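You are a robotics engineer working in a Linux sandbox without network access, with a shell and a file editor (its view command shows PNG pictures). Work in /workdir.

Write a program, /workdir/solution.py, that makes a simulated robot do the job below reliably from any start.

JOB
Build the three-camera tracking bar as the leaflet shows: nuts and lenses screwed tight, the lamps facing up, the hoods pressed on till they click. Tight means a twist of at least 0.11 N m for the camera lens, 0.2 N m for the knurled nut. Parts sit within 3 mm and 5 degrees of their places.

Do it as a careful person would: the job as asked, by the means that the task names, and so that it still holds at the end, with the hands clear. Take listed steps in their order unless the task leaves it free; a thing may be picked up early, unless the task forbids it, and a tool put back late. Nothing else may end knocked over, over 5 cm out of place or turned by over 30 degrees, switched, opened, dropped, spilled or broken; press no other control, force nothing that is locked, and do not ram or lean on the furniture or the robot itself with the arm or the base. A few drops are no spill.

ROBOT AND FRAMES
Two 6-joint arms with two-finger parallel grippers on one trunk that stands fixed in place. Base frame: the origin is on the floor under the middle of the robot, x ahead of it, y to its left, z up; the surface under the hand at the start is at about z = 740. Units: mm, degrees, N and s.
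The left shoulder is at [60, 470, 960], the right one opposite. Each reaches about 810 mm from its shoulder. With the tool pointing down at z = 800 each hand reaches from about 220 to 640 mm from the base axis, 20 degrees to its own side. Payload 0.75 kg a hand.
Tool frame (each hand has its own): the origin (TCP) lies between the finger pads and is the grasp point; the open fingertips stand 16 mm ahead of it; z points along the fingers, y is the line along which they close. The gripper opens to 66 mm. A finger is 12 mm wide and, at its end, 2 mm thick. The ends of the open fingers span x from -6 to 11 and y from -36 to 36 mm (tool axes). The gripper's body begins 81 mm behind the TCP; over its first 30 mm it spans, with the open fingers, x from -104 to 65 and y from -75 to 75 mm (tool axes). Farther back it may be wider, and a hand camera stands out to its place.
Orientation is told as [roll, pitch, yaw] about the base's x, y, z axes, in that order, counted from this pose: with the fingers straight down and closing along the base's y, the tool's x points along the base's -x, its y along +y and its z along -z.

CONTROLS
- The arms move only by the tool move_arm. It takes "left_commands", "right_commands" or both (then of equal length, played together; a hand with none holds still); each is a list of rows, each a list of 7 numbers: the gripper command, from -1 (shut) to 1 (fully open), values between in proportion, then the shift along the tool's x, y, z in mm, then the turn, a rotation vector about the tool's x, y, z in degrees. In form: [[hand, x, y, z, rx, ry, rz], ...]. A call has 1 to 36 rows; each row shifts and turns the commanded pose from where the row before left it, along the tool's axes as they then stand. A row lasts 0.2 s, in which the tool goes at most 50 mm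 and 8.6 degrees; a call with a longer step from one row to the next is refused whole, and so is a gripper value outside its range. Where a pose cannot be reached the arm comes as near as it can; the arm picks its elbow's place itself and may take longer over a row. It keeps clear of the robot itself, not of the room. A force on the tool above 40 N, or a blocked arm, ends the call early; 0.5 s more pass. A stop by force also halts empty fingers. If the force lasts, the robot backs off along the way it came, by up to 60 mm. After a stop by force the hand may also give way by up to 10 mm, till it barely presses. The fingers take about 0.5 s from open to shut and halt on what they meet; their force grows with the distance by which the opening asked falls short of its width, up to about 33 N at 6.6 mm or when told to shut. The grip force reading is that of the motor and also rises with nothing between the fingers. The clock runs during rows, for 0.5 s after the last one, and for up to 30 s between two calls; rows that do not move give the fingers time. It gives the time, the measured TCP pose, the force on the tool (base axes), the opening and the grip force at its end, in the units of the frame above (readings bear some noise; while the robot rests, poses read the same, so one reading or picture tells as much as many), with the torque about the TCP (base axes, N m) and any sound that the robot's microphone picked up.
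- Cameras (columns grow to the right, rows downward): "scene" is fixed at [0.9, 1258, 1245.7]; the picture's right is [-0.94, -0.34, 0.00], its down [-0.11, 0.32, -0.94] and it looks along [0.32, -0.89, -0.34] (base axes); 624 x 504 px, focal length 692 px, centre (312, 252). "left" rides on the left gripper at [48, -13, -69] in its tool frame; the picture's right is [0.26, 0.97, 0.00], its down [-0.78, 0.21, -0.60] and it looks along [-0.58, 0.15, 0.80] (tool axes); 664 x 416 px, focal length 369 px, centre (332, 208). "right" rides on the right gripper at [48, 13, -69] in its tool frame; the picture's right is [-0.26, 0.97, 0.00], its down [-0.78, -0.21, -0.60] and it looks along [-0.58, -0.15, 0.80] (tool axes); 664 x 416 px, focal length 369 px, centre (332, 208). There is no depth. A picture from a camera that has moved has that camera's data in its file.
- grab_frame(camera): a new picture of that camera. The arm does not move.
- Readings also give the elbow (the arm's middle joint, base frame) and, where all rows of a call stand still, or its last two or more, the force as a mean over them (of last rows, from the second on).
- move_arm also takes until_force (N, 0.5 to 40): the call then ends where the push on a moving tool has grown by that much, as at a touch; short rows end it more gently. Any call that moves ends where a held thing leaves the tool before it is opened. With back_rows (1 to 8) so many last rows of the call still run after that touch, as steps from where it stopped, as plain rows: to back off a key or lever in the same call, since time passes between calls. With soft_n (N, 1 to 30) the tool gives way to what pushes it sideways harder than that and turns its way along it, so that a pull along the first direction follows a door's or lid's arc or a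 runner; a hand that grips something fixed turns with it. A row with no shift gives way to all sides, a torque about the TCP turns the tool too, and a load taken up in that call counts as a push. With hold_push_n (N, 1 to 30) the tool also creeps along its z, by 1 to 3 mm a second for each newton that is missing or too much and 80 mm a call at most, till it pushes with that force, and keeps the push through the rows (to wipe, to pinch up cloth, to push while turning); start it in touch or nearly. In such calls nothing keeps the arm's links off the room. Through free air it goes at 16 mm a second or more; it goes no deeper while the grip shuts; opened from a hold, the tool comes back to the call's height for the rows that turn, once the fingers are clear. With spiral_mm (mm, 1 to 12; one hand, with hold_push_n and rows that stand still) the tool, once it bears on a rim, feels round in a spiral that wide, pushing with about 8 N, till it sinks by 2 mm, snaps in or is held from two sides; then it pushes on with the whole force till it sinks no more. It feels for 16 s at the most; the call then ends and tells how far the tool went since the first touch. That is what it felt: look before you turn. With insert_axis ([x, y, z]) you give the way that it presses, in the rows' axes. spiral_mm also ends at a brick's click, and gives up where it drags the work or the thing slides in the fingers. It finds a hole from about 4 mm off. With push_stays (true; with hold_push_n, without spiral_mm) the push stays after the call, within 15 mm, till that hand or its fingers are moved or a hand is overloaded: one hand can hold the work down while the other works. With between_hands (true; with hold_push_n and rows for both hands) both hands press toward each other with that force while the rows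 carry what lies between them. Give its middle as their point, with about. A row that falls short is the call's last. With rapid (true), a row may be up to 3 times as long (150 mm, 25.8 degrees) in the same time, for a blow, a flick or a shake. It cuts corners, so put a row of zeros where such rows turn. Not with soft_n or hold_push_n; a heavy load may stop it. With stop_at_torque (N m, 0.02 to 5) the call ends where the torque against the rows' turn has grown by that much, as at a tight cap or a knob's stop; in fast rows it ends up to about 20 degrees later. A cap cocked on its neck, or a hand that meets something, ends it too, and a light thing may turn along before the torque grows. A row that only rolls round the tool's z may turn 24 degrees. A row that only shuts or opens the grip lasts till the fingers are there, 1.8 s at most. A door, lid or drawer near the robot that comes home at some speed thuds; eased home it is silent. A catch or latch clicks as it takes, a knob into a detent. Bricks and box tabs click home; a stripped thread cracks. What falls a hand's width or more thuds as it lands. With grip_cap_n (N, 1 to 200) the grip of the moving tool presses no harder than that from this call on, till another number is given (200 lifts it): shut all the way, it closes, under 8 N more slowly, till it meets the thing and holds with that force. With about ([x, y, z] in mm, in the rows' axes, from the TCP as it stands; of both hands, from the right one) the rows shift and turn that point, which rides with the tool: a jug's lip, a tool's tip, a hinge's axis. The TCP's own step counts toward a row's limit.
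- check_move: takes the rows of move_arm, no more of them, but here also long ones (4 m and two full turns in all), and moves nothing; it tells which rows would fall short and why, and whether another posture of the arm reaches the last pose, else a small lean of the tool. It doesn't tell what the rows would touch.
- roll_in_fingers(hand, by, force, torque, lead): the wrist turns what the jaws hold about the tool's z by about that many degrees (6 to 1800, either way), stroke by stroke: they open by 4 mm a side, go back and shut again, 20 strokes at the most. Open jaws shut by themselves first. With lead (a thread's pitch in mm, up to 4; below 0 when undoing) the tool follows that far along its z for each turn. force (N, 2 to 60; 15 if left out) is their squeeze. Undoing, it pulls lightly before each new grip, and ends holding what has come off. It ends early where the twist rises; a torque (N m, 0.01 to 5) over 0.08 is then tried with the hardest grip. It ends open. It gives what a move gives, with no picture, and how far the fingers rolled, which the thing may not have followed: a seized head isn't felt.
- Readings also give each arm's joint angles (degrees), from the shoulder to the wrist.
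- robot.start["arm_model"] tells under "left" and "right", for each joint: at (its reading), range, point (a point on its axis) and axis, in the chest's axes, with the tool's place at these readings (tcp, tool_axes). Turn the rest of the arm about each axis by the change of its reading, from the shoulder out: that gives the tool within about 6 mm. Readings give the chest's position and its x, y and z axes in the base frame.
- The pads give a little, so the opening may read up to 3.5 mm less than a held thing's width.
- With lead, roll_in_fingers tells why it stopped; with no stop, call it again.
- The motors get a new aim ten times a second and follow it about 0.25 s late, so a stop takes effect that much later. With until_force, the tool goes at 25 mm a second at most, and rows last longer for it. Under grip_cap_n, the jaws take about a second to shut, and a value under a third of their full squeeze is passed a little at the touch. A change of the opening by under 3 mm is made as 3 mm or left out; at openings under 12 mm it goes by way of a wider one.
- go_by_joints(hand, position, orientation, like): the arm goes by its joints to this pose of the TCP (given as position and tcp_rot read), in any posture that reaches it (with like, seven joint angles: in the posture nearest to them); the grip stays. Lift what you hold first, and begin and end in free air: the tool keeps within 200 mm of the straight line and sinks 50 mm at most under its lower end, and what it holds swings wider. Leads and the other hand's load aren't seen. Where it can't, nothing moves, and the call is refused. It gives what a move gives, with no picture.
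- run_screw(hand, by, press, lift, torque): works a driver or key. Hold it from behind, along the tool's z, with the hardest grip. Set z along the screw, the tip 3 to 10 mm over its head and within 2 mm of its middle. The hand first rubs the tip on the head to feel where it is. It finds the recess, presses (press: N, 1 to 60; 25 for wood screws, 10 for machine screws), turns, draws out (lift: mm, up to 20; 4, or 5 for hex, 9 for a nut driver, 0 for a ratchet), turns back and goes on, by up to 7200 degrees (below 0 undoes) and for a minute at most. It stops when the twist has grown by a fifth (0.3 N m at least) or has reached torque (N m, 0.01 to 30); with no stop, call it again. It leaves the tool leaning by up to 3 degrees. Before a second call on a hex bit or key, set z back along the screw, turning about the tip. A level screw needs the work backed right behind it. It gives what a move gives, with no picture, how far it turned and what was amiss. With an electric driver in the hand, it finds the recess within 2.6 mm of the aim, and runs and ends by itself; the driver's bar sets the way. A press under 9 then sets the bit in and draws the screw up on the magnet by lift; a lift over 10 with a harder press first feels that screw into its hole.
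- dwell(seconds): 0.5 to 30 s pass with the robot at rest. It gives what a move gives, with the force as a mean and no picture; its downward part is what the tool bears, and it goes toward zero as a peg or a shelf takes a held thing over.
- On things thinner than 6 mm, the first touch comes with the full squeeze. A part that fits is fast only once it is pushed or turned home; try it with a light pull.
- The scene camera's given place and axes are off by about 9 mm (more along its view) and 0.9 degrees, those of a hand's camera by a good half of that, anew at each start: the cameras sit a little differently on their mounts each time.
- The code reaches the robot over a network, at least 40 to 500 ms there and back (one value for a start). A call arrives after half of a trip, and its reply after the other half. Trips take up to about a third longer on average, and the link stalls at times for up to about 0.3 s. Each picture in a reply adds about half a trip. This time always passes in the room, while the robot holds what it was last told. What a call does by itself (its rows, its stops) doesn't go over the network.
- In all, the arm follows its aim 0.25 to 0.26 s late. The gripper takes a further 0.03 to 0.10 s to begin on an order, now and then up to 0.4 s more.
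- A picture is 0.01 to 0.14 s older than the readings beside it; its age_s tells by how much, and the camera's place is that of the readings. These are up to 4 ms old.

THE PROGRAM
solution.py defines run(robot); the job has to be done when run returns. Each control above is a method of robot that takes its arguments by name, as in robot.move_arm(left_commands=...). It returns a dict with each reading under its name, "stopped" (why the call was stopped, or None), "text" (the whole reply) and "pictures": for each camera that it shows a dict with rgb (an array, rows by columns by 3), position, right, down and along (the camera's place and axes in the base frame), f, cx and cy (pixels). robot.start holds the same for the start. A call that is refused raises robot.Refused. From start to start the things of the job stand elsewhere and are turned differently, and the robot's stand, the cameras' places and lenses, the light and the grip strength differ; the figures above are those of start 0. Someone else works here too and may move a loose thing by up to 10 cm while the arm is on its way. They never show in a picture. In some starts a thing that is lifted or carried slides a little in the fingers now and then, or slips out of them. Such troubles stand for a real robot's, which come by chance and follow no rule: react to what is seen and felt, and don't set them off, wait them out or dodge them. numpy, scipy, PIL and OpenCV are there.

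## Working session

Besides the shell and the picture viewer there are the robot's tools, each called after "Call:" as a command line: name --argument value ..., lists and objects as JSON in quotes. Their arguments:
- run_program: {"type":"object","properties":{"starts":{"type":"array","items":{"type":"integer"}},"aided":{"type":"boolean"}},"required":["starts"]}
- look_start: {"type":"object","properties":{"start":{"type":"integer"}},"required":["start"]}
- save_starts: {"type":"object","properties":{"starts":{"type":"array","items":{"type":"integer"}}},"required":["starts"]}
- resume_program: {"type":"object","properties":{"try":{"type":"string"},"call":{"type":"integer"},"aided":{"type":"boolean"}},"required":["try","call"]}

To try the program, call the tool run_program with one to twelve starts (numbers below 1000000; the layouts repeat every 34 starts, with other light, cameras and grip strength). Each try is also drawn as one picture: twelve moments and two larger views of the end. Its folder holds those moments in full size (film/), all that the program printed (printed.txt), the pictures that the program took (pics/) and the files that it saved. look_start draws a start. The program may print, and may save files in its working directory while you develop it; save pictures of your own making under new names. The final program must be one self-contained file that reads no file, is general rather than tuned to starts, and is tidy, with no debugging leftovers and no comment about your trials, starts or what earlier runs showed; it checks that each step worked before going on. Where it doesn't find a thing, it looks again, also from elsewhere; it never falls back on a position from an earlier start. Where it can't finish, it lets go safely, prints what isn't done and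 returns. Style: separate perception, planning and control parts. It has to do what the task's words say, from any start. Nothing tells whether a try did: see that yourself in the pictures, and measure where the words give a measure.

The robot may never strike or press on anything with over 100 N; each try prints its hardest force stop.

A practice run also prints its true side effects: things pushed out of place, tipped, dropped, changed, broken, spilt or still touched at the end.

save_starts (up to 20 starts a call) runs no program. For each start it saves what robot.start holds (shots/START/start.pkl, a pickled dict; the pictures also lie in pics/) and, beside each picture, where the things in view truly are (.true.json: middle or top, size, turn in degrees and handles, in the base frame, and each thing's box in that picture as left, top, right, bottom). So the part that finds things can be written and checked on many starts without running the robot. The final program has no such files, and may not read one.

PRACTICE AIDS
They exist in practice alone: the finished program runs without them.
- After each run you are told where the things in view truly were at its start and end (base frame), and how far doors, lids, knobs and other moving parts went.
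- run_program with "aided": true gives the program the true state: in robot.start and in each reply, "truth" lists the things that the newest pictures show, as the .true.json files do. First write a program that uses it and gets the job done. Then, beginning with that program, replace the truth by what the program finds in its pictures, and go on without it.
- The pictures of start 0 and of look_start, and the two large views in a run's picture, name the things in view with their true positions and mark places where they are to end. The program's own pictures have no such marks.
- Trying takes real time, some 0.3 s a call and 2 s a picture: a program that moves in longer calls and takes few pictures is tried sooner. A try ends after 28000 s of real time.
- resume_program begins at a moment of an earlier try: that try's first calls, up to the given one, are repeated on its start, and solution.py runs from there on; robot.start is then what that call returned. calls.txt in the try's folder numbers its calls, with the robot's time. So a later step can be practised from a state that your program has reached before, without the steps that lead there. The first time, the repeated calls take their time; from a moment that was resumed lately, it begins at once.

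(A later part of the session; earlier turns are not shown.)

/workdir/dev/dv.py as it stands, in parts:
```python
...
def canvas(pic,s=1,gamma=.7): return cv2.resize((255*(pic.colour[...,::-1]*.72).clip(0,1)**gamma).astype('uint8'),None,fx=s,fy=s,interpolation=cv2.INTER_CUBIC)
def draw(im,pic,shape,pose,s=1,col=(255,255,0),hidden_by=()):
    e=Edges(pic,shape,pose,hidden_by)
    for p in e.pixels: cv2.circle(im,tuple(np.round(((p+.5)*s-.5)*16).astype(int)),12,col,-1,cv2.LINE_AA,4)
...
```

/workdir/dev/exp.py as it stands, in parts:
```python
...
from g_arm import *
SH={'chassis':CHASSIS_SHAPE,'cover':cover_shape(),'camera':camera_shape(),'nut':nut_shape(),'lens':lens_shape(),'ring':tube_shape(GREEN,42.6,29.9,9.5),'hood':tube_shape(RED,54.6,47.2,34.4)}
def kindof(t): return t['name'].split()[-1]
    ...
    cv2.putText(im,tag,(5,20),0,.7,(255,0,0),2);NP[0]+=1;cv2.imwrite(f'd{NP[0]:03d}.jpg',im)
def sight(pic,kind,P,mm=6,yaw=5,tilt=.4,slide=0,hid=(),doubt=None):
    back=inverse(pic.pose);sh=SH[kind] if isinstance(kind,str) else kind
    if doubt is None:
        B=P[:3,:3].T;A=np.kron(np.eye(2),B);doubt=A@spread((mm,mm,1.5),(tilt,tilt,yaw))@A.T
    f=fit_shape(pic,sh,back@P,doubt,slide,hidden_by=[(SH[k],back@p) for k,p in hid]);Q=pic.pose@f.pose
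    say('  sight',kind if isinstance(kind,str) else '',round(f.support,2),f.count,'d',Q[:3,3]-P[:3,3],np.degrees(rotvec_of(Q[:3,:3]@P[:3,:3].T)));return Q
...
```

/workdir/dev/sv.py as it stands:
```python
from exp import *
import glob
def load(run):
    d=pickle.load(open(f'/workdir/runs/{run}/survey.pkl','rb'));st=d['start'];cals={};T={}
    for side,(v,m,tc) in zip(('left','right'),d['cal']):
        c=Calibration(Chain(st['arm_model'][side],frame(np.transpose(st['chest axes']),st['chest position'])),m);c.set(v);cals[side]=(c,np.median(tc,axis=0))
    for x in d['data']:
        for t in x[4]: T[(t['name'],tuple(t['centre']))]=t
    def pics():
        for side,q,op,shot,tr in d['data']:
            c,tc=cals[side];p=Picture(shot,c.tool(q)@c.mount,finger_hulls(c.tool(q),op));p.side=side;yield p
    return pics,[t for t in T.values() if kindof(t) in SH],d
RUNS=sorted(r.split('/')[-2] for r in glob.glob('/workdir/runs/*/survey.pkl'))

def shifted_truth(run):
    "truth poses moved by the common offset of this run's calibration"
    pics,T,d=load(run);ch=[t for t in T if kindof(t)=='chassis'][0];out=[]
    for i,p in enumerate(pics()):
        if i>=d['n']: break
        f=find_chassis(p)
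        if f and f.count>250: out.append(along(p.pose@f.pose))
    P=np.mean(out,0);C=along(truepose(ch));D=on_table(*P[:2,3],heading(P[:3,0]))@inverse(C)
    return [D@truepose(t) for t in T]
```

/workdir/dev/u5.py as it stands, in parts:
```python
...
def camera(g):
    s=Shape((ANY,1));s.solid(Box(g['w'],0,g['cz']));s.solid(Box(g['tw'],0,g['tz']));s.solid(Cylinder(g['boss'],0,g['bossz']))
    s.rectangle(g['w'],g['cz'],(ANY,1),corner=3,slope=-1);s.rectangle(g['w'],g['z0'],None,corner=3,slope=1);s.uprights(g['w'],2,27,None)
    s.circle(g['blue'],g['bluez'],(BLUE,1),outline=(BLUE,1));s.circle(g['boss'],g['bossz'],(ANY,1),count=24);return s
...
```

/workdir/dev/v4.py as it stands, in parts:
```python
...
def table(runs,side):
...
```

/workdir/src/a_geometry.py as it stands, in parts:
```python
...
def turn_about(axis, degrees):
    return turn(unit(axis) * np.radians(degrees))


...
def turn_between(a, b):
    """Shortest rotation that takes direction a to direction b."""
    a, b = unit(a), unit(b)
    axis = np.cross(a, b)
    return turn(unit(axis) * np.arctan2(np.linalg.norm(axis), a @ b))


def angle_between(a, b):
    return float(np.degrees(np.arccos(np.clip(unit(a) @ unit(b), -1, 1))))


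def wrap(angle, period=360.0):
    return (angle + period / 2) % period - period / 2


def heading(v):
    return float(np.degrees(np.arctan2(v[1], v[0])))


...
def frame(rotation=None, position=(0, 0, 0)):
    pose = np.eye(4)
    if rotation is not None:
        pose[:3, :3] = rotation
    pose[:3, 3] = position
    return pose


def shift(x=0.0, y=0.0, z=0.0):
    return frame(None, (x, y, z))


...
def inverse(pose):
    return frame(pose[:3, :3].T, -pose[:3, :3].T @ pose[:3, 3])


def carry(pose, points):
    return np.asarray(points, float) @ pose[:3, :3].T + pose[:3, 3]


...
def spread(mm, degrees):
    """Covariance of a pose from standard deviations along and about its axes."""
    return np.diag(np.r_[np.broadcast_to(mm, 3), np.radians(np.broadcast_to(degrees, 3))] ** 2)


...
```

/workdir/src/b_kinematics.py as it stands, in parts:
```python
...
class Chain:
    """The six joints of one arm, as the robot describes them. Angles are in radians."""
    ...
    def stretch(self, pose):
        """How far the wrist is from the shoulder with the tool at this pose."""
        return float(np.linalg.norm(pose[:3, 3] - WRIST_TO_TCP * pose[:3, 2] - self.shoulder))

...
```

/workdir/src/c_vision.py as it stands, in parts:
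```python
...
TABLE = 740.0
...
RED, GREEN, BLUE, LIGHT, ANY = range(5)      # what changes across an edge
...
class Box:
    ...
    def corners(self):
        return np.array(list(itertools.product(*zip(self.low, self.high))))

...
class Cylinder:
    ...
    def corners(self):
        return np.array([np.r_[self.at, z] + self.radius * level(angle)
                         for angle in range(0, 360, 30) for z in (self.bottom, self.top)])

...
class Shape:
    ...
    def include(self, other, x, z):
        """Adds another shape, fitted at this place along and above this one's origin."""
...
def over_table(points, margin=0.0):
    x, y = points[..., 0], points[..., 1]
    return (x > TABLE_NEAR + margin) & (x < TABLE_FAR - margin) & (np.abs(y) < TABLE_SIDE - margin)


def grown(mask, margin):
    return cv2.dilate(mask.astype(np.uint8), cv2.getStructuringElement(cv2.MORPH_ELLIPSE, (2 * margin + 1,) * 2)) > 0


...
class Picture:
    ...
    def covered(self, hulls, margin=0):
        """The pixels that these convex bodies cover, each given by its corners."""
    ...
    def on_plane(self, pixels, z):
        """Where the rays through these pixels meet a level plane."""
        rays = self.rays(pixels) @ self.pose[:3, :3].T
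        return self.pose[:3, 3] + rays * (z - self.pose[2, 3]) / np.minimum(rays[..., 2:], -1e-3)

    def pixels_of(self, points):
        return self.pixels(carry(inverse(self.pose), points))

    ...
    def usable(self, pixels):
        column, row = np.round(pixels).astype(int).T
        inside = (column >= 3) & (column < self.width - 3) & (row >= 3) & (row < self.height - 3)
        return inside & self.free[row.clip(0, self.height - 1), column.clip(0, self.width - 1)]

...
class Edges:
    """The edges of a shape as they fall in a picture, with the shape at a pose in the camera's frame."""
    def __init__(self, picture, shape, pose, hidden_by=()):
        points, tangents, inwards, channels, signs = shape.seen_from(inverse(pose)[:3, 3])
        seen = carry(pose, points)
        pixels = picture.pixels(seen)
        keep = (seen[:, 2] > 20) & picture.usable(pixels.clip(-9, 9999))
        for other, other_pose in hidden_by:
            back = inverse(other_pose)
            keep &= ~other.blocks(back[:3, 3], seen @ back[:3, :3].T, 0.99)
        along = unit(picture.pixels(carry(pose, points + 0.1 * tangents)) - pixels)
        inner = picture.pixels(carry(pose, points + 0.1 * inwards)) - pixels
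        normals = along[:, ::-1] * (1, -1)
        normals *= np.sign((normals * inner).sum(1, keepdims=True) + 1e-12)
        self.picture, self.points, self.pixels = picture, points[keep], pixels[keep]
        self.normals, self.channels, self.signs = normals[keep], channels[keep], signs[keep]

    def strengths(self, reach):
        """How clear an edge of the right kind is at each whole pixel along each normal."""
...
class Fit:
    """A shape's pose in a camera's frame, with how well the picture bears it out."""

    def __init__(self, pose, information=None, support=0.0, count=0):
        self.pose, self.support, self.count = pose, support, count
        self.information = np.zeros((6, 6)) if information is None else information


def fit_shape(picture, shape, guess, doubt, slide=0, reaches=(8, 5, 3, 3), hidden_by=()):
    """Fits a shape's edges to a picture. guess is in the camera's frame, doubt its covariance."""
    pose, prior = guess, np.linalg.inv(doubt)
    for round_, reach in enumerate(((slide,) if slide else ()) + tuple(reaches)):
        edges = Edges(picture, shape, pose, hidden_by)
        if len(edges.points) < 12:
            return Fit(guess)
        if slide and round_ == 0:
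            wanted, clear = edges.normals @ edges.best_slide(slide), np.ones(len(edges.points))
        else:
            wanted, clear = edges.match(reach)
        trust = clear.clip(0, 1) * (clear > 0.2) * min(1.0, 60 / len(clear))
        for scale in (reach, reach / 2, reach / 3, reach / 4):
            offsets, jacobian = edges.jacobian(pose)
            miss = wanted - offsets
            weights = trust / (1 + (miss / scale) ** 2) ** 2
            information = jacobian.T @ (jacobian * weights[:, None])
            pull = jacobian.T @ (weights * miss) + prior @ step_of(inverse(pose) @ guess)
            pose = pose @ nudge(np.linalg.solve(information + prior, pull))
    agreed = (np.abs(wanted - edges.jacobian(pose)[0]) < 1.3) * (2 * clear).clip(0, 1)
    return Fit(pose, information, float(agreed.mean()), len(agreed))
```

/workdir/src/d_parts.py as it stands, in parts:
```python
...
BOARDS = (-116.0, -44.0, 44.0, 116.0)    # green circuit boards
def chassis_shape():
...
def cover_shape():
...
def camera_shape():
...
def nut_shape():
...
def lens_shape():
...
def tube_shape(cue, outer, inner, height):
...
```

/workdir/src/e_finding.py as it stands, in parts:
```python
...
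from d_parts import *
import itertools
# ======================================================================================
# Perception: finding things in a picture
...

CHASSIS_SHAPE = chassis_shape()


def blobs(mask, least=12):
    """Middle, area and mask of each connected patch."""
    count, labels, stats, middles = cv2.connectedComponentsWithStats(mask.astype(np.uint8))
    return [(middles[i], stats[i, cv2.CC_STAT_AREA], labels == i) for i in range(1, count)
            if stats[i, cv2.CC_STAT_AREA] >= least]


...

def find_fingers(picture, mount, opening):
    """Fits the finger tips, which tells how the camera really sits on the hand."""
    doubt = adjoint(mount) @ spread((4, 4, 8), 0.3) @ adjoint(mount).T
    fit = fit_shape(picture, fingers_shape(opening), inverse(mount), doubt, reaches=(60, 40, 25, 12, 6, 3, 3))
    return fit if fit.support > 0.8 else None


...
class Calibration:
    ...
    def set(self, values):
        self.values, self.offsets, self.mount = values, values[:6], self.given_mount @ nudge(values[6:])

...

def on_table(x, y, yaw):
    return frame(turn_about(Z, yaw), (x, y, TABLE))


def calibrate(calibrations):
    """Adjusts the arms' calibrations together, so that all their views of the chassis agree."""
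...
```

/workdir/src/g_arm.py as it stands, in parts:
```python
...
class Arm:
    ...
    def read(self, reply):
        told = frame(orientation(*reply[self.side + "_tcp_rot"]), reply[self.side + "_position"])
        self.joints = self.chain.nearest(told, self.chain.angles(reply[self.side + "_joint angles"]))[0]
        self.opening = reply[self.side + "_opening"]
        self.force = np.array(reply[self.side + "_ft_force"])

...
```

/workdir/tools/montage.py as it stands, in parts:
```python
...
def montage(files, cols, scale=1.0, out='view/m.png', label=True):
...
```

View /workdir/view/m.png

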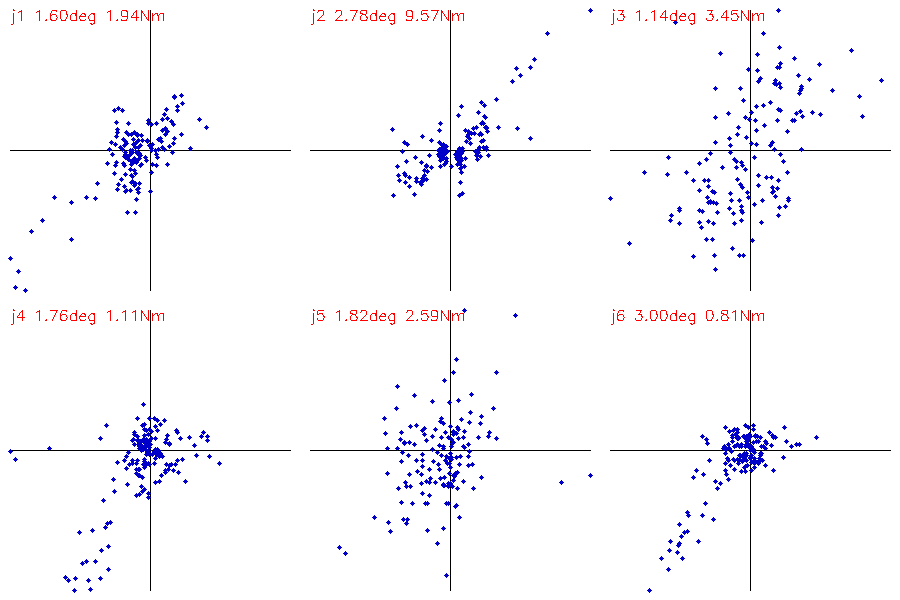

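```bash
cd /workdir
cat >> src/d_parts.py <<'E'


def red(picture):
    return picture.tints[RED] > 0.12


def green(picture):
    return grown(picture.tints[GREEN] > 0.045, 1)


def slate(picture):
    return (picture.tints[BLUE] > 0.045) & (picture.light < 0.55)


def black(picture):
    return (picture.light < 0.42) & (np.abs(picture.tints).max(0) < 0.07)


def silver(picture):
    return (cv2.GaussianBlur(picture.tints[BLUE], (0, 0), 1) > 0.018) & (picture.light > 0.45)


class Kind:
    """A kind of part.

    width is what the fingers close on, with their tips at the height tip over its foot. It looks the
    same after a turn by period (0: it is round), and can rest on the table at the tilts in rests.
    """

    def __init__(self, name, count, shape, colour, width, height, tip, period=0, rests=(0,)):
        self.name, self.count, self.shape, self.colour = name, count, shape, colour
        self.width, self.height, self.tip, self.period, self.rests = width, height, tip, period, rests

    def resting(self, place, yaw, tilt=0):
        """The pose of such a part with its middle over this place on the table."""
        rise = (self.width if tilt == 90 else self.height) / 2
        return frame(turn_about(Z, yaw) @ turn_about(Y, tilt), (*place[:2], TABLE + rise)) @ shift(z=-self.height / 2)


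CHASSIS = Kind("chassis", 1, chassis_shape(), red, 68.6, 15, 12.5, period=180)
COVER = Kind("cover", 1, cover_shape(), slate, 57.8, 33, 11, period=180)
CAMERA = Kind("camera", 3, camera_shape(), silver, 33.6, 37, 14, period=90)
NUT = Kind("nut", 2, nut_shape(), silver, 26.5, 16, 3)
LENS = Kind("lens", 3, lens_shape(), black, 27.2, 34, 15, rests=(90, 0))
RING = Kind("lamp ring", 3, tube_shape(GREEN, 42.6, 29.9, 9.5), green, 42.6, 9.5, 2.5)
HOOD = Kind("hood", 3, tube_shape(RED, 54.6, 47.2, 34.4), red, 54.6, 34.4, 14)
SMALL_KINDS = (HOOD, RING, LENS, CAMERA, NUT)
E
python - <<'E'
p='src/e_finding.py';s=open(p).read()
a=s.index('CHASSIS_SHAPE =');b=s.index('def find_fingers')
s=s[:a]+'''GOOD_SUPPORT = 0.66


def blobs(mask, least=12):
    """Middle, area and mask of each connected patch."""
    count, labels, stats, middles = cv2.connectedComponentsWithStats(mask.astype(np.uint8))
    return [(middles[i], stats[i, cv2.CC_STAT_AREA], labels == i) for i in range(1, count)
            if stats[i, cv2.CC_STAT_AREA] >= least]


def outline(picture, shape, pose, margin=0):
    """The pixels that a shape covers, holes included."""
    return picture.covered([carry(pose, body.corners()) for body, _ in shape.solids], margin)


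def sight(picture, shape, guess, doubt, axes=np.eye(3), slide=0.0, hidden_by=(), **options):
    """Fits a shape near a pose; guess and result are in the base frame, doubt is along axes, slide in mm."""
    back, own = inverse(picture.pose), np.kron(np.eye(2), guess[:3, :3].T @ axes)
    distance = max(shape.distance(inverse(back @ guess)[None, :3, 3])[0], 60)
    fit = fit_shape(picture, shape, back @ guess, own @ doubt @ own.T, int(slide * picture.f / distance),
                    hidden_by=[(other, back @ pose) for other, pose in hidden_by], **options)
    fit.pose, fit.distance = picture.pose @ fit.pose, distance
    return fit


def resting_poses(kind, place):
    for tilt in kind.rests:
        for yaw in range(0, 360, 45) if tilt == 90 else range(0, max(kind.period, 1), 30):
            yield kind.resting(place, yaw, tilt)


def find_small(picture, kind, wanted, hidden_by):
    """Fits a part of this kind to each patch of its colour among the wanted pixels."""
    for middle, area, patch in blobs(kind.colour(picture) & wanted, 40):
        place = picture.on_plane(middle, TABLE + kind.height * (0.85 if kind.colour is silver else 0.5))
        distance = np.linalg.norm(place - picture.pose[:3, 3])
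        size = area * (distance / picture.f / kind.width) ** 2
        if not (over_table(place) and distance < 520 and 0.2 < size < 3.5):
            continue
        fit = max((sight(picture, kind.shape, guess, spread((8, 8, 2), (0.4, 0.4, 25)), slide=14, hidden_by=hidden_by)
                   for guess in resting_poses(kind, place)), key=lambda fit: fit.support * min(fit.share, 0.7))
        if fit.support > GOOD_SUPPORT and fit.share > 0.55:
            if outline(picture, kind.shape, fit.pose, 2)[patch].mean() > 0.7:
                yield fit


def find_long(picture, shape, colour, height, wanted, hidden_by):
    """Fits the cover or the bar to a long patch of its colour, of which one end must be in view."""
    length, fits = np.ptp(shape.points[:, 0]), []
    for _, _, patch in blobs(colour(picture) & wanted, 1500):
        points = picture.on_plane(np.argwhere(patch)[::5, ::-1], TABLE + height)
        if over_table(points).mean() < 0.8:
            continue
        middle, sides, angle = cv2.minAreaRect(np.float32(points[:, :2]))
        pose = on_table(*middle, 90 + wrap(angle + 90 * (sides[1] > sides[0]) - 90, 180))
        for end in (-1, 1) if 130 < max(sides) < length + 90 else ():
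            fits.append(sight(picture, shape, pose @ shift(x=end * (length - max(sides)) / 2),
                              spread((12, 12, 2), (0.4, 0.4, 6)), slide=20, hidden_by=hidden_by,
                              reaches=(12, 8, 5, 3, 3)))
    fits = [fit for fit in fits if fit.support > 0.82 and fit.share > 0.4]
    return max(fits, key=lambda fit: fit.support ** 3 * fit.share, default=None)


def find_chassis(picture):
    """Fits the bare chassis from pairs of its green boards; needs only a rough camera pose."""
    eye, fits = picture.pose[:3, 3], []
    boards = [picture.on_plane(middle, TABLE + 11.6)
              for middle, _, patch in blobs((picture.tints[GREEN] > 0.08) & picture.free, 40)
              if red(picture)[grown(patch, 5) & ~patch].mean() > 0.2]
    for a, b in itertools.combinations(sorted(boards, key=lambda point: point[1]), 2):
        for first, second in zip(BOARDS, BOARDS[1:]):
            scale = (second - first) / np.linalg.norm(b - a)
            if 0.8 < scale < 1.25:
                guess = frame(turn_about(Z, heading(b - a)), eye + scale * (a - eye)) @ shift(-first, 0, -11.6)
                fits.append(fit_shape(picture, CHASSIS.shape, inverse(picture.pose) @ guess,
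                                      spread(15, 5), reaches=(14, 9, 5, 3, 3)))
    fits = [fit for fit in fits if fit.support > 0.75 and fit.count > 150]
    return max(fits, key=lambda fit: fit.support ** 3 * fit.count, default=None)


'''+s[b:]
s=s.replace('import itertools\n','')
s=s.replace('''def on_table(x, y, yaw):
    return frame(turn_about(Z, yaw), (x, y, TABLE))


''','')
s=s.replace('''def blobs(''','''def on_table(x, y, yaw):
    return frame(turn_about(Z, yaw), (x, y, TABLE))


def blobs(''',1)
open(p,'w').write(s)
p='src/c_vision.py';s=open(p).read()
s=s.replace('''    """A shape's pose in a camera's frame, with how well the picture bears it out."""

    def __init__(self, pose, information=None, support=0.0, count=0):
        self.pose, self.support, self.count = pose, support, count
''','''    """A shape's fitted pose. Of its edge points, count (a share of all) are in view, and support agree."""

    def __init__(self, pose, information=None, support=0.0, count=0, share=0.0):
        self.pose, self.support, self.count, self.share = pose, support, count, share
''').replace('float(agreed.mean()), len(agreed))','float(agreed.mean()), len(agreed), edges.share)')
s=s.replace('''channels[keep], signs[keep]
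''','''channels[keep], signs[keep]
        self.share = keep.sum() / max(len(keep), 1)
''')
open(p,'w').write(s)
E
cat > src/f_world.py <<'E'
from e_finding import *
import copy
# ======================================================================================
# Perception: what is where on the table
# ======================================================================================


class Thing:
    """A part, or the bar as built so far, where it was last seen."""

    def __init__(self, kind, pose, seen_from=np.inf):
        self.kind, self.shape, self.pose, self.seen_from = kind, kind.shape, pose, seen_from

    @property
    def middle(self):
        return carry(self.pose, self.kind.height / 2 * Z)

    @property
    def tilt(self):
        return angle_between(self.pose[:3, 2], Z)

    @property
    def lying(self):
        return 45 < self.tilt < 135

    def levelled(self):
        """Its pose, turned about its middle into the nearest way of resting."""
        axis = self.pose[:3, 2]
        rest = axis * (1, 1, 0) if self.lying else Z * np.sign(axis[2])
        return frame(turn_between(axis, rest) @ self.pose[:3, :3], self.middle) @ shift(z=-self.kind.height / 2)

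    def distance(self, points):
        return self.shape.distance(carry(inverse(self.pose), points))

    def at(self, pose):
        twin = copy.copy(self)
        twin.pose = pose
        return twin


class World:
    """The bar, the loose parts and how well each bit of the table has been searched."""

    CELLS = np.array([(x, y, TABLE + 15) for x in range(260, 780, 20) for y in range(-620, 621, 20)])

    def __init__(self):
        self.bar = Thing(CHASSIS, None)
        self.bar.shape = chassis_shape()
        self.parts, self.fitted = [], []
        self.unsearched = np.ones(len(self.CELLS))
        self.nearest_x = np.inf

    @property
    def things(self):
        return ([] if self.bar.pose is None else [self.bar]) + self.parts

    def loose(self, kind):
        return [part for part in self.parts if part.kind is kind]

    def fitted_count(self, kind):
        return sum(slot.kind is kind for slot in self.fitted)

    def missing(self):
        """The kinds of which not all parts are accounted for."""
        return [CHASSIS] * (self.bar.pose is None) + [kind for kind in (COVER, *SMALL_KINDS)
                                                      if len(self.loose(kind)) + self.fitted_count(kind) < kind.count]

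    def fit(self, part, slot):
        """The part now belongs to the bar."""
        self.parts.remove(part)
        self.fitted.append(slot)
        self.bar.shape.include(part.shape, slot.x, slot.seat)

    def lose(self, thing):
        """The thing is not where it was; it is likeliest to be found near there."""
        self.unsearched = np.maximum(self.unsearched, 0.05 + 3 * np.exp(
            -(np.linalg.norm(self.CELLS[:, :2] - thing.middle[:2], axis=1) / 130) ** 2))
        if thing is self.bar:
            thing.pose = None
        else:
            self.parts.remove(thing)

    def in_front(self, picture, place, but=None):
        """The things that may hide what is at this place."""
        line = np.linspace(place, picture.pose[:3, 3], 20)
        return [(thing.shape, thing.pose) for thing in self.things
                if thing is not but and (but is not None and but.kind.period == 180 or thing.distance(line).min() < 40)]

    def notice(self, picture, held=None):
        """Takes in a picture: checks the things that it should show, and looks for others."""
        wanted = picture.free.copy()
        for thing in self.things:
            if thing is held or self.confirm(picture, thing):
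                wanted &= ~outline(picture, thing.shape, thing.pose, 4)
        hiders = [(thing.shape, thing.pose) for thing in self.things]
        if self.bar.pose is None:
            colour, height = (slate, 35) if self.fitted_count(COVER) else (red, 12)
            fit = find_long(picture, self.bar.shape, colour, height, wanted, hiders)
            if fit:
                self.bar.pose, self.bar.seen_from = fit.pose, fit.distance
                wanted &= ~outline(picture, self.bar.shape, fit.pose, 4)
        for kind in (COVER, *SMALL_KINDS):
            if self.fitted_count(kind) == kind.count:
                continue
            hiders = [(thing.shape, thing.pose) for thing in self.things if thing.kind.period == 180 or thing is held]
            fits = ([find_long(picture, kind.shape, slate, 22, wanted, hiders)] if kind is COVER
                    else find_small(picture, kind, wanted, hiders))
            for fit in filter(None, fits):
                self.add(Thing(kind, fit.pose, fit.distance), held)
                wanted &= ~outline(picture, kind.shape, fit.pose, 4)
        self.unsearched[self.in_view(picture, picture.pose)] *= 0.2

    def add(self, new, held):
        for old in list(self.parts):
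            overlap = np.linalg.norm(old.middle - new.middle) < (old.kind.width + new.kind.width) / 2.5
            if old is not held and (overlap or old.kind is new.kind is COVER):
                self.parts.remove(old)
        self.parts.append(new)
        self.nearest_x = min(self.nearest_x, new.middle[0])

    def confirm(self, picture, thing):
        """Measures a thing anew if it is in view. False if the picture doesn't bear its pose out."""
        long = thing.kind.period == 180
        guess, hiders = thing.levelled(), self.in_front(picture, thing.middle, thing)
        back = inverse(picture.pose)
        edges = Edges(picture, thing.shape, back @ guess, [(shape, back @ pose) for shape, pose in hiders])
        if (len(edges.points) < 60 if long else edges.share < 0.45) or thing.distance(picture.pose[None, :3, 3]) > 480:
            return True
        if thing is self.bar:
            guess[2, 3] = TABLE
        guesses = [guess]
        if thing.lying:
            guesses.append(guess @ frame(turn_about(Y, 180), thing.kind.height * Z))
        doubt = spread((4, 4, 2), (0.4, 0.4, 1.5 if long else 6))
        fit = max((sight(picture, thing.shape, guess, doubt, slide=slide, hidden_by=hiders)
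                   for guess in guesses for slide in (0, 12)), key=lambda fit: fit.support)
        if fit.support > GOOD_SUPPORT:
            if fit.distance < max(250, thing.seen_from):
                thing.pose, thing.seen_from = fit.pose, fit.distance
            return True
        pixels = outline(picture, thing.shape, thing.pose) & picture.free
        for shape, pose in hiders:
            pixels &= ~outline(picture, shape, pose, 3)
        if long and fit.support < 0.45 and fit.count > 100 or pixels.sum() > 100 and thing.kind.colour(picture)[pixels].mean() < 0.12:
            self.lose(thing)
        return False

    def in_view(self, picture, camera):
        """Which cells a picture like this one shows well, taken with the camera at that pose."""
        seen = carry(inverse(camera), self.CELLS)
        distance, pixels = np.linalg.norm(seen, axis=1), picture.pixels(seen).clip(-99, 9999)
        shown = (distance < 470) & (camera[2, 3] - TABLE > 0.55 * distance)
        for step in ((20, 0), (-20, 0), (0, 20), (0, -20)):
            shown &= picture.usable(pixels + step)
        return shown
E
cd dev; sed -i "s/'chassis':CHASSIS_SHAPE/'chassis':CHASSIS.shape/; s/^def sight(/def sight_(/" exp.py; cat > y4.py <<'E'
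from sv import *
from f_world import *
ims=[]
for run in RUNS:
    pics,T,d=load(run);P0=shifted_truth(run);w=World();t0=time.time();hist=[]
    for i,p in enumerate(pics()):
        before=set(w.things);w.notice(p);hist.append(len(w.things))
        for x in set(w.things)^before:
            m=x.middle if x.pose is not None else np.zeros(3);k=x.kind.name.split()[-1];e=min(np.linalg.norm(m[:2]-(P[:2,3]+(17*P[:2,2] if k=='lens' else 0))) for t,P in zip(T,P0) if kindof(t)==k)
            if e>15 or x in before:
                print('  ',i,'gone' if x in before else 'new',k,m,round(e))
                if x.pose is not None:
                    im=canvas(p,2);draw(im,p,x.shape,inverse(p.pose)@x.pose,2);u,v=(2*p.pixels_of(m)).astype(int).clip(0,(1327,831));ims.append(np.pad(im,((100,100),(100,100),(0,0)))[v:v+200,u:u+200].copy());cv2.putText(ims[-1],f'{run[9:]} {i} {k}',(3,15),0,.5,(0,0,255))
    print(run,round(time.time()-t0),'s',hist,[k.name for k in w.missing()])
    errs=[]
    for x in w.things:
        k=x.kind.name.split()[-1];P=min([P for t,P in zip(T,P0) if kindof(t)==k],key=lambda P:np.linalg.norm(P[:3,3]-x.pose[:3,3]))
        a=angle_between(P[:3,2],x.pose[:3,2]) if not x.kind.period else abs(wrap(heading(P[:3,0])-heading(x.pose[:3,0]),x.kind.period))
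        errs.append(f'{k[:3]}{np.linalg.norm(P[:3,3]-x.pose[:3,3]):.0f}/{a:.0f}')
    print('    ',*errs)
if ims: montage(ims,7,1,'/workdir/view/m.png')
E
python y4.py
```

```text
   13 gone ring [ 458.48 -239.31  743.9 ] 4
   17 gone camera [476.74  -6.99 758.51] 0
027_start14 9 s [6, 6, 9, 9, 9, 9, 9, 11, 11, 12, 16, 16, 16, 16, 16, 16, 16, 16] []
     cha0/0 cov2/1 len7/0 cam7/2 nut3/0 hoo4/0 cam11/2 len3/0 nut3/0 len12/0 hoo9/0 hoo11/0 rin10/0 rin3/0 rin4/0 cam11/1
027_start16 10 s [4, 5, 5, 5, 6, 6, 8, 8, 8, 12, 12, 13, 13, 13, 13, 14, 14, 14, 15, 16, 16, 16, 16] []
     cha1/0 cov3/0 len2/0 nut2/0 nut0/0 hoo2/0 hoo3/0 rin3/0 len2/0 cam1/0 cam2/0 cam2/0 len1/0 rin1/0 hoo3/0 rin3/0
   1 new lens [ 758.17 -173.11  755.33] 460
   4 new camera [699.7  -80.64 759.72] 291
   5 gone camera [699.7  -80.64 759.72] 291
   22 gone lens [ 758.17 -173.11  755.33] 460
027_start2 12 s [6, 7, 8, 8, 11, 10, 10, 10, 10, 11, 11, 13, 14, 14, 14, 14, 14, 15, 17, 17, 17, 17, 16] []
     cha1/0 cov2/0 len1/0 len29/179 cam3/0 nut4/0 cam4/2 hoo1/0 hoo1/0 cam2/0 rin1/0 nut1/0 len2/1 rin1/0 hoo1/0 rin2/0
027_start21 8 s [4, 5, 5, 5, 5, 5, 5, 5, 6, 8, 10, 10, 10, 12, 12, 14, 15, 16, 16, 16, 16, 16] []
     cha1/0 cov2/1 cam4/1 nut5/0 rin4/0 len3/1 len2/0 cam1/0 len4/1 cam2/1 rin2/0 nut3/0 hoo2/0 rin5/0 hoo4/0 hoo6/0
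027_start3 9 s [2, 3, 4, 4, 4, 4, 4, 4, 4, 4, 5, 9, 12, 12, 12, 12, 12, 15, 15, 16, 16, 16, 16] []
     cha1/0 cov3/1 nut4/0 cam5/1 len7/1 rin1/0 rin1/0 len2/0 cam2/1 len4/1 cam5/1 nut5/0 hoo5/0 hoo10/0 hoo10/0 rin6/0
   12 gone lens [330.19 533.33 754.14] 3
027_start34 9 s [4, 5, 8, 8, 8, 10, 10, 10, 11, 11, 12, 14, 14, 14, 14, 14, 16, 16, 16, 16, 16, 16] []
     cha1/0 cov3/0 len3/0 cam1/0 rin4/0 cam3/0 cam2/3 nut2/0 hoo2/0 rin2/0 len0/0 hoo2/0 nut1/0 len14/5 hoo1/0 rin1/0
027_start5 7 s [4, 5, 6, 6, 7, 7, 7, 9, 9, 10, 10, 11, 11, 11, 13, 15, 15, 16, 16, 16, 16] []
     cha0/0 cov2/0 len2/0 cam1/0 hoo3/0 len2/2 rin2/0 len1/1 nut1/0 cam1/0 nut1/0 hoo1/0 rin0/0 hoo1/0 rin1/0 cam2/1
   9 new lens [369.73 560.15 753.77] 271
   10 gone lens [369.73 560.15 753.77] 271
027_start9 9 s [4, 4, 5, 5, 7, 7, 7, 9, 9, 12, 11, 11, 11, 11, 14, 15, 16, 16, 16, 16, 16] []
     cha0/0 len3/1 len3/0 nut2/0 cov2/1 hoo1/0 rin3/0 cam3/0 cam2/0 len3/0 cam2/0 hoo1/0 rin0/0 rin1/0 hoo1/0 nut3/0
```

View /workdir/view/m.png

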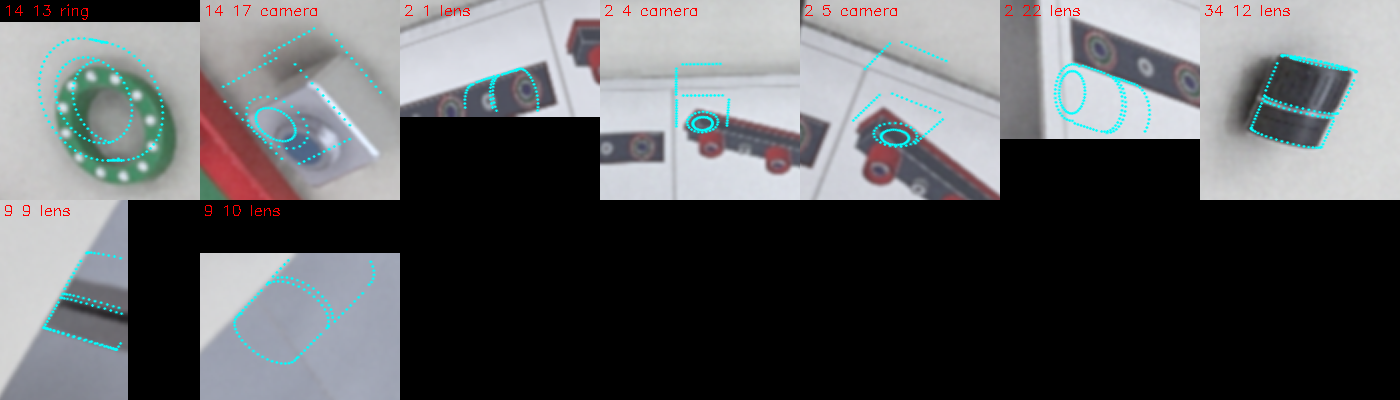

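```bash
cd /workdir; for r in 020 021 025; do echo == $r; grep -E "twist" runs/${r}_start0/out.txt | cut -c1-150 | tail -24; done; grep -E "^(14|0|-6|-12|-18|15|-5) \[|snap" runs/026_start0/out.txt | cut -c1-220; head -5 runs/026_start0/calls.txt; cd dev; python - <<'E'
from sv import *
st=pickle.load(open('/workdir/runs/016_start0/log.pkl','rb'))[0][2]
ch=Chain(st['arm_model']['left'],frame(np.transpose(st['chest axes']),st['chest position']))
print([(e,round(ch.stretch(ch.pose(np.radians([0,30,e,0,60,0]))))) for e in range(-30,60,10)],np.degrees(ch.low),np.degrees(ch.high))
log=pickle.load(open('/workdir/runs/025_start0/log.pkl','rb'))
print([r['text'] for n,k,r in log if n=='move_arm' and r['stopped']][0])
E
```

```text
== 020
== 021
== 025
0 240.9 stop False j6 -159.1 twist -0.181 F [-5.9  2.5 17.7] at [-1.55 -0.89  3.5 ] 26.4 []
1 266.8 stop False j6 -159.8 twist -0.111 F [-2.5  2.2 -0.5] at [-0.53  0.98 -1.23] 26.7 []
2 284.0 stop False j6 -159.2 twist -0.14 F [-2.7  2.7 -0.3] at [-0.93  0.12 -0.73] 26.7 []
3 306.6 stop True j6 -100.3 twist 0.242 F [ 3.5 -0.1 -0.2] at [0.26 1.1  0.33] 26.7 
0 lag 1.56 twist -0.581 [('cha', [424.0, 107.0, 770.0], -91.0, 0), ('len', [426.0, 267.0, 798.0], 74.0, 1)] []
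1 lag 1.65 twist -0.691 [('cha', [424.0, 107.0, 770.0], -91.0, 0), ('len', [426.0, 267.0, 798.0], 74.0, 1)] []
2 lag 1.86 twist -0.63 [('cha', [424.0, 107.0, 770.0], -91.0, 0), ('len', [426.0, 267.0, 798.0], 74.0, 1)] []
3 lag 1.42 twist -0.539 [('cha', [424.0, 107.0, 770.0], -91.0, 0), ('len', [426.0, 267.0, 799.0], 74.0, 1)] []
4 lag 0.81 twist -0.4 [('cha', [424.0, 107.0, 770.0], -91.0, 0), ('len', [426.0, 267.0, 799.0], 74.0, 1)] []
5 lag 1.28 twist -0.481 [('cha', [424.0, 107.0, 770.0], -91.0, 0), ('len', [426.0, 267.0, 799.0], 74.0, 1)] []
6 lag 1.38 twist -0.629 [('cha', [424.0, 107.0, 770.0], -91.0, 0), ('len', [426.0, 267.0, 799.0], 74.0, 1)] []
7 lag 2.06 twist -0.81 [('cha', [424.0, 107.0, 770.0], -91.0, 0), ('len', [426.0, 267.0, 799.0], 74.0, 0)] []
8 lag 1.15 twist -0.53 [('cha', [424.0, 107.0, 770.0], -91.0, 0), ('len', [426.0, 267.0, 799.0], 74.0, 0)] []
9 lag 1.55 twist -0.591 [('cha', [424.0, 107.0, 770.0], -91.0, 0), ('len', [426.0, 267.0, 799.0], 74.0, 0)] []
10 lag 1.43 twist -0.551 [('cha', [424.0, 107.0, 770.0], -91.0, 0), ('len', [426.0, 267.0, 799.0], 74.0, 0)] []
11 lag 1.28 twist -0.361 [('cha', [424.0, 107.0, 770.0], -91.0, 0), ('len', [426.0, 268.0, 799.0], 75.0, 0)] []
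12 lag 1.29 twist -0.47 [('cha', [424.0, 107.0, 770.0], -91.0, 0), ('len', [426.0, 268.0, 799.0], 74.0, 0)] []
13 lag 1.45 twist -0.43 [('cha', [424.0, 107.0, 770.0], -91.0, 0), ('len', [426.0, 268.0, 799.0], 74.0, 1)] []
14 lag 1.37 twist -0.5 [('cha', [424.0, 107.0, 770.0], -91.0, 0), ('len', [426.0, 268.0, 799.0], 74.0, 1)] []
15 lag 1.57 twist -0.53 [('cha', [424.0, 107.0, 770.0], -91.0, 0), ('len', [426.0, 268.0, 799.0], 74.0, 1)] []
16 lag 0.73 twist -0.22 [('cha', [424.0, 107.0, 770.0], -91.0, 0), ('len', [426.0, 268.0, 799.0], 75.0, 1)] []
17 lag 1.06 twist -0.379 [('cha', [424.0, 107.0, 770.0], -91.0, 0), ('len', [427.0, 268.0, 799.0], 75.0, 1)] []
18 lag 1.3 twist -0.381 [('cha', [424.0, 107.0, 770.0], -91.0, 0), ('len', [427.0, 268.0, 799.0], 75.0, 2)] []
19 lag 0.93 twist -0.308 [('cha', [424.0, 107.0, 770.0], -91.0, 0), ('len', [428.0, 268.0, 799.0], 75.0, 3)] []
15 [ 0.28  0.18 15.11]
0 [ 0.45 -0.92  2.39]
-5 [ 0.84 -1.02  2.3 ]
14 [ 0.52 -0.46 15.08]
0 [ 1.28 -0.56  1.97]
-6 [ 2.37 -0.67  0.77]
    reply None | 451.9 [425.5, 267.5, 809.6] F [-8.1, 6.4, 23.2] M [-0.06, 0.25, -0.09] open 53.4 32.7 ['heard: snap']
-12 [ 2.37 -0.87 -0.63]
-18 [ 2.86 -0.88 -1.82]
1 3.6 s move_arm
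2 6.2 s move_arm
3 6.3 s grab_frame
4 9.3 s move_arm
5 9.5 s grab_frame
[(-30, 567), (-20, 583), (-10, 595), (0, 603), (10, 606), (20, 604), (30, 598), (40, 587), (50, 571)] [-175. -104.    2. -175. -105. -175.] [175.  70. 178. 175. 126. 175.]
t: 306.6
left_position: [426.1, 269.2, 811.4]
left_tcp_rot: [-0.6, 0.4, -129.7]
left_ft_force: [3.5, -0.1, -0.2]
left_moment: [-0.08, 0.13, -0.24]
left_opening: 26.7
left_finger_force: 18.4
left_joint angles: [29.0, 26.6, 0.0, 102.8, -0.7, 51.1, -100.3]
left_elbow: [223.8, 379.1, 1202.0]
right_position: [324.1, -430.4, 939.5]
right_tcp_rot: [1.4, 0.6, -1.9]
right_ft_force: [0.4, -0.2, 0.2]
right_moment: [0.03, 0.01, 0.0]
right_opening: 66.0
right_finger_force: 0.0
right_joint angles: [7.5, -11.9, 0.0, 126.9, 1.6, 65.4, 8.6]
right_elbow: [56.0, -470.2, 1266.2]
left joints allow a turn about the tool's z of: [70.0, -270.0]
chest position: [-0.0, -0.0, 959.9]
chest axes: [[1.0, 0.0, 0.0], [0.0, 1.0, 0.0], [0.0, 0.0, 1.0]]
stopped in row 18 (left hand): the torque grew by the amount asked; the commanded pose is now the measured onegrep: runs/020_start0/out.txt: No such file or directory
```

```bash
cd /workdir; for r in 017 018 019; do echo == $r; grep -E "twist" runs/${r}_start0/out.txt | cut -c1-135 | tail -22; done
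```

```text
== 017
== 018
0 212.2 stop None j6 -159.6 twist -0.169 F [-3.9  3.3 13.4] at [-1.59 -0.34 -8.53] 25.2
1 233.8 stop None j6 -159.6 twist -0.121 F [-3.6  2.9  2.9] at [ -0.69  -0.44 -10.33] 25.8
2 254.3 stop None j6 -159.4 twist -0.192 F [-1.8  0.9  2.2] at [ -1.3   -0.24 -12.13] 26.4
3 274.4 stop None j6 -159.7 twist -0.142 F [-4.1  3.1  2. ] at [ -0.8   -0.63 -12.13] 25.8
4 295.6 stop None j6 -159.1 twist -0.161 F [ 0.2 -0.6  0.1] at [ -0.99  -0.33 -11.44] 26.4
5 316.8 stop None j6 -158.9 twist -0.118 F [ 3.4 -3.3  1.6] at [ -1.59  -0.74 -10.44] 26.4
6 338.2 stop None j6 -159.2 twist -0.062 F [-2.8  1.7 -0.2] at [-1.79 -0.54 -9.44] 25.8
7 353.9 stop stopped in row 13 (left hand): the torque grew by the amount asked; the commanded pose is now the measured one j6 26.8 twi
== 019
4 lag 1.3 j6 14.2 twist -0.439 F [ 0.1 -1.7  6.6] None [('chassis', [424.0, 108.0, 770.0], -90.0, 0), ('nut', [424.0, 188.0, 792.0], 17
5 lag 1.14 j6 11.0 twist -0.399 F [ 1.1 -1.8  4.2] None [('chassis', [424.0, 108.0, 770.0], -90.0, 0), ('nut', [424.0, 188.0, 792.0], 1
6 lag 1.14 j6 8.0 twist -0.369 F [-0.6 -0.9  2.5] None [('chassis', [424.0, 108.0, 770.0], -90.0, 0), ('nut', [424.0, 188.0, 792.0], 17
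7 lag 1.01 j6 4.9 twist -0.371 F [-4.9  1.8  3.7] None [('chassis', [424.0, 108.0, 770.0], -90.0, 0), ('nut', [424.0, 188.0, 792.0], 17
8 lag 1.14 j6 2.0 twist -0.33 F [-2.4  0.4  3.6] None [('chassis', [424.0, 108.0, 770.0], -90.0, 0), ('nut', [424.0, 188.0, 792.0], 177
9 lag 1.0 j6 -1.1 twist -0.27 F [-3.4  1.7  3.8] None [('chassis', [424.0, 108.0, 770.0], -90.0, 0), ('nut', [424.0, 188.0, 792.0], 177
10 lag 0.9 j6 -4.2 twist -0.25 F [-1.8  1.2  3.9] None [('chassis', [424.0, 108.0, 770.0], -90.0, 0), ('nut', [424.0, 188.0, 792.0], 17
11 lag 0.66 j6 -7.5 twist -0.211 F [-2.   1.2  5.1] None [('chassis', [424.0, 108.0, 770.0], -90.0, 0), ('nut', [424.0, 188.0, 792.0], 
12 lag 1.0 j6 -10.1 twist -0.279 F [-0.7 -0.5  4.5] None [('chassis', [424.0, 108.0, 770.0], -90.0, 0), ('nut', [424.0, 188.0, 792.0], 
13 lag 1.36 j6 -12.8 twist -0.349 F [-0.1 -1.   4.6] None [('chassis', [424.0, 108.0, 770.0], -90.0, 0), ('nut', [424.0, 188.0, 792.0],
14 lag 1.08 j6 -16.0 twist -0.429 F [-0.4 -0.6  5.2] None [('chassis', [424.0, 108.0, 770.0], -90.0, 0), ('nut', [424.0, 188.0, 792.0],
15 lag 1.57 j6 -18.6 twist -0.507 F [ 2.2 -2.1  8. ] None [('chassis', [424.0, 108.0, 770.0], -90.0, 0), ('nut', [424.0, 188.0, 792.0],
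16 lag 1.71 j6 -21.4 twist -0.548 F [ 0.5 -1.9  7.4] None [('chassis', [424.0, 108.0, 770.0], -90.0, 0), ('nut', [424.0, 188.0, 792.0],
17 lag 1.24 j6 -24.9 twist -0.462 F [-2.2  0.1  4.8] None [('chassis', [424.0, 108.0, 770.0], -90.0, 0), ('nut', [424.0, 188.0, 792.0],
18 lag 1.63 j6 -27.5 twist -0.489 F [-2.4  0.6  5.9] None [('chassis', [424.0, 108.0, 770.0], -90.0, 0), ('nut', [424.0, 188.0, 792.0],
19 lag 1.07 j6 -31.0 twist -0.215 F [ 2.5 -1.9  7.3] None [('chassis', [424.0, 108.0, 770.0], -90.0, 0), ('nut', [424.0, 188.0, 792.0],
20 lag 1.44 j6 -33.7 twist -0.336 F [ 0.7 -0.6  8.8] None [('chassis', [424.0, 108.0, 770.0], -90.0, 0), ('nut', [424.0, 188.0, 792.0],
21 lag 1.36 j6 -36.8 twist -0.312 F [-4.4  2.5  7.6] None [('chassis', [424.0, 108.0, 770.0], -90.0, 0), ('nut', [424.0, 188.0, 792.0],
22 lag 1.64 j6 -39.5 twist -0.409 F [-3.4  2.8  7.9] None [('chassis', [424.0, 108.0, 770.0], -90.0, 0), ('nut', [424.0, 188.0, 792.0],
23 lag 1.44 j6 -42.7 twist -0.376 F [-6.3  4.8  5.3] None [('chassis', [424.0, 108.0, 770.0], -90.0, 0), ('nut', [424.0, 188.0, 792.0],
24 lag 0.87 j6 -46.2 twist -0.333 F [ 0.5 -0.2  9. ] None [('chassis', [424.0, 108.0, 770.0], -90.0, 0), ('nut', [424.0, 188.0, 792.0],
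25 lag 1.19 j6 -48.9 twist -0.523 F [-2.3  1.6  8. ] None [('chassis', [424.0, 108.0, 770.0], -90.0, 0), ('nut', [424.0, 188.0, 792.0],
```

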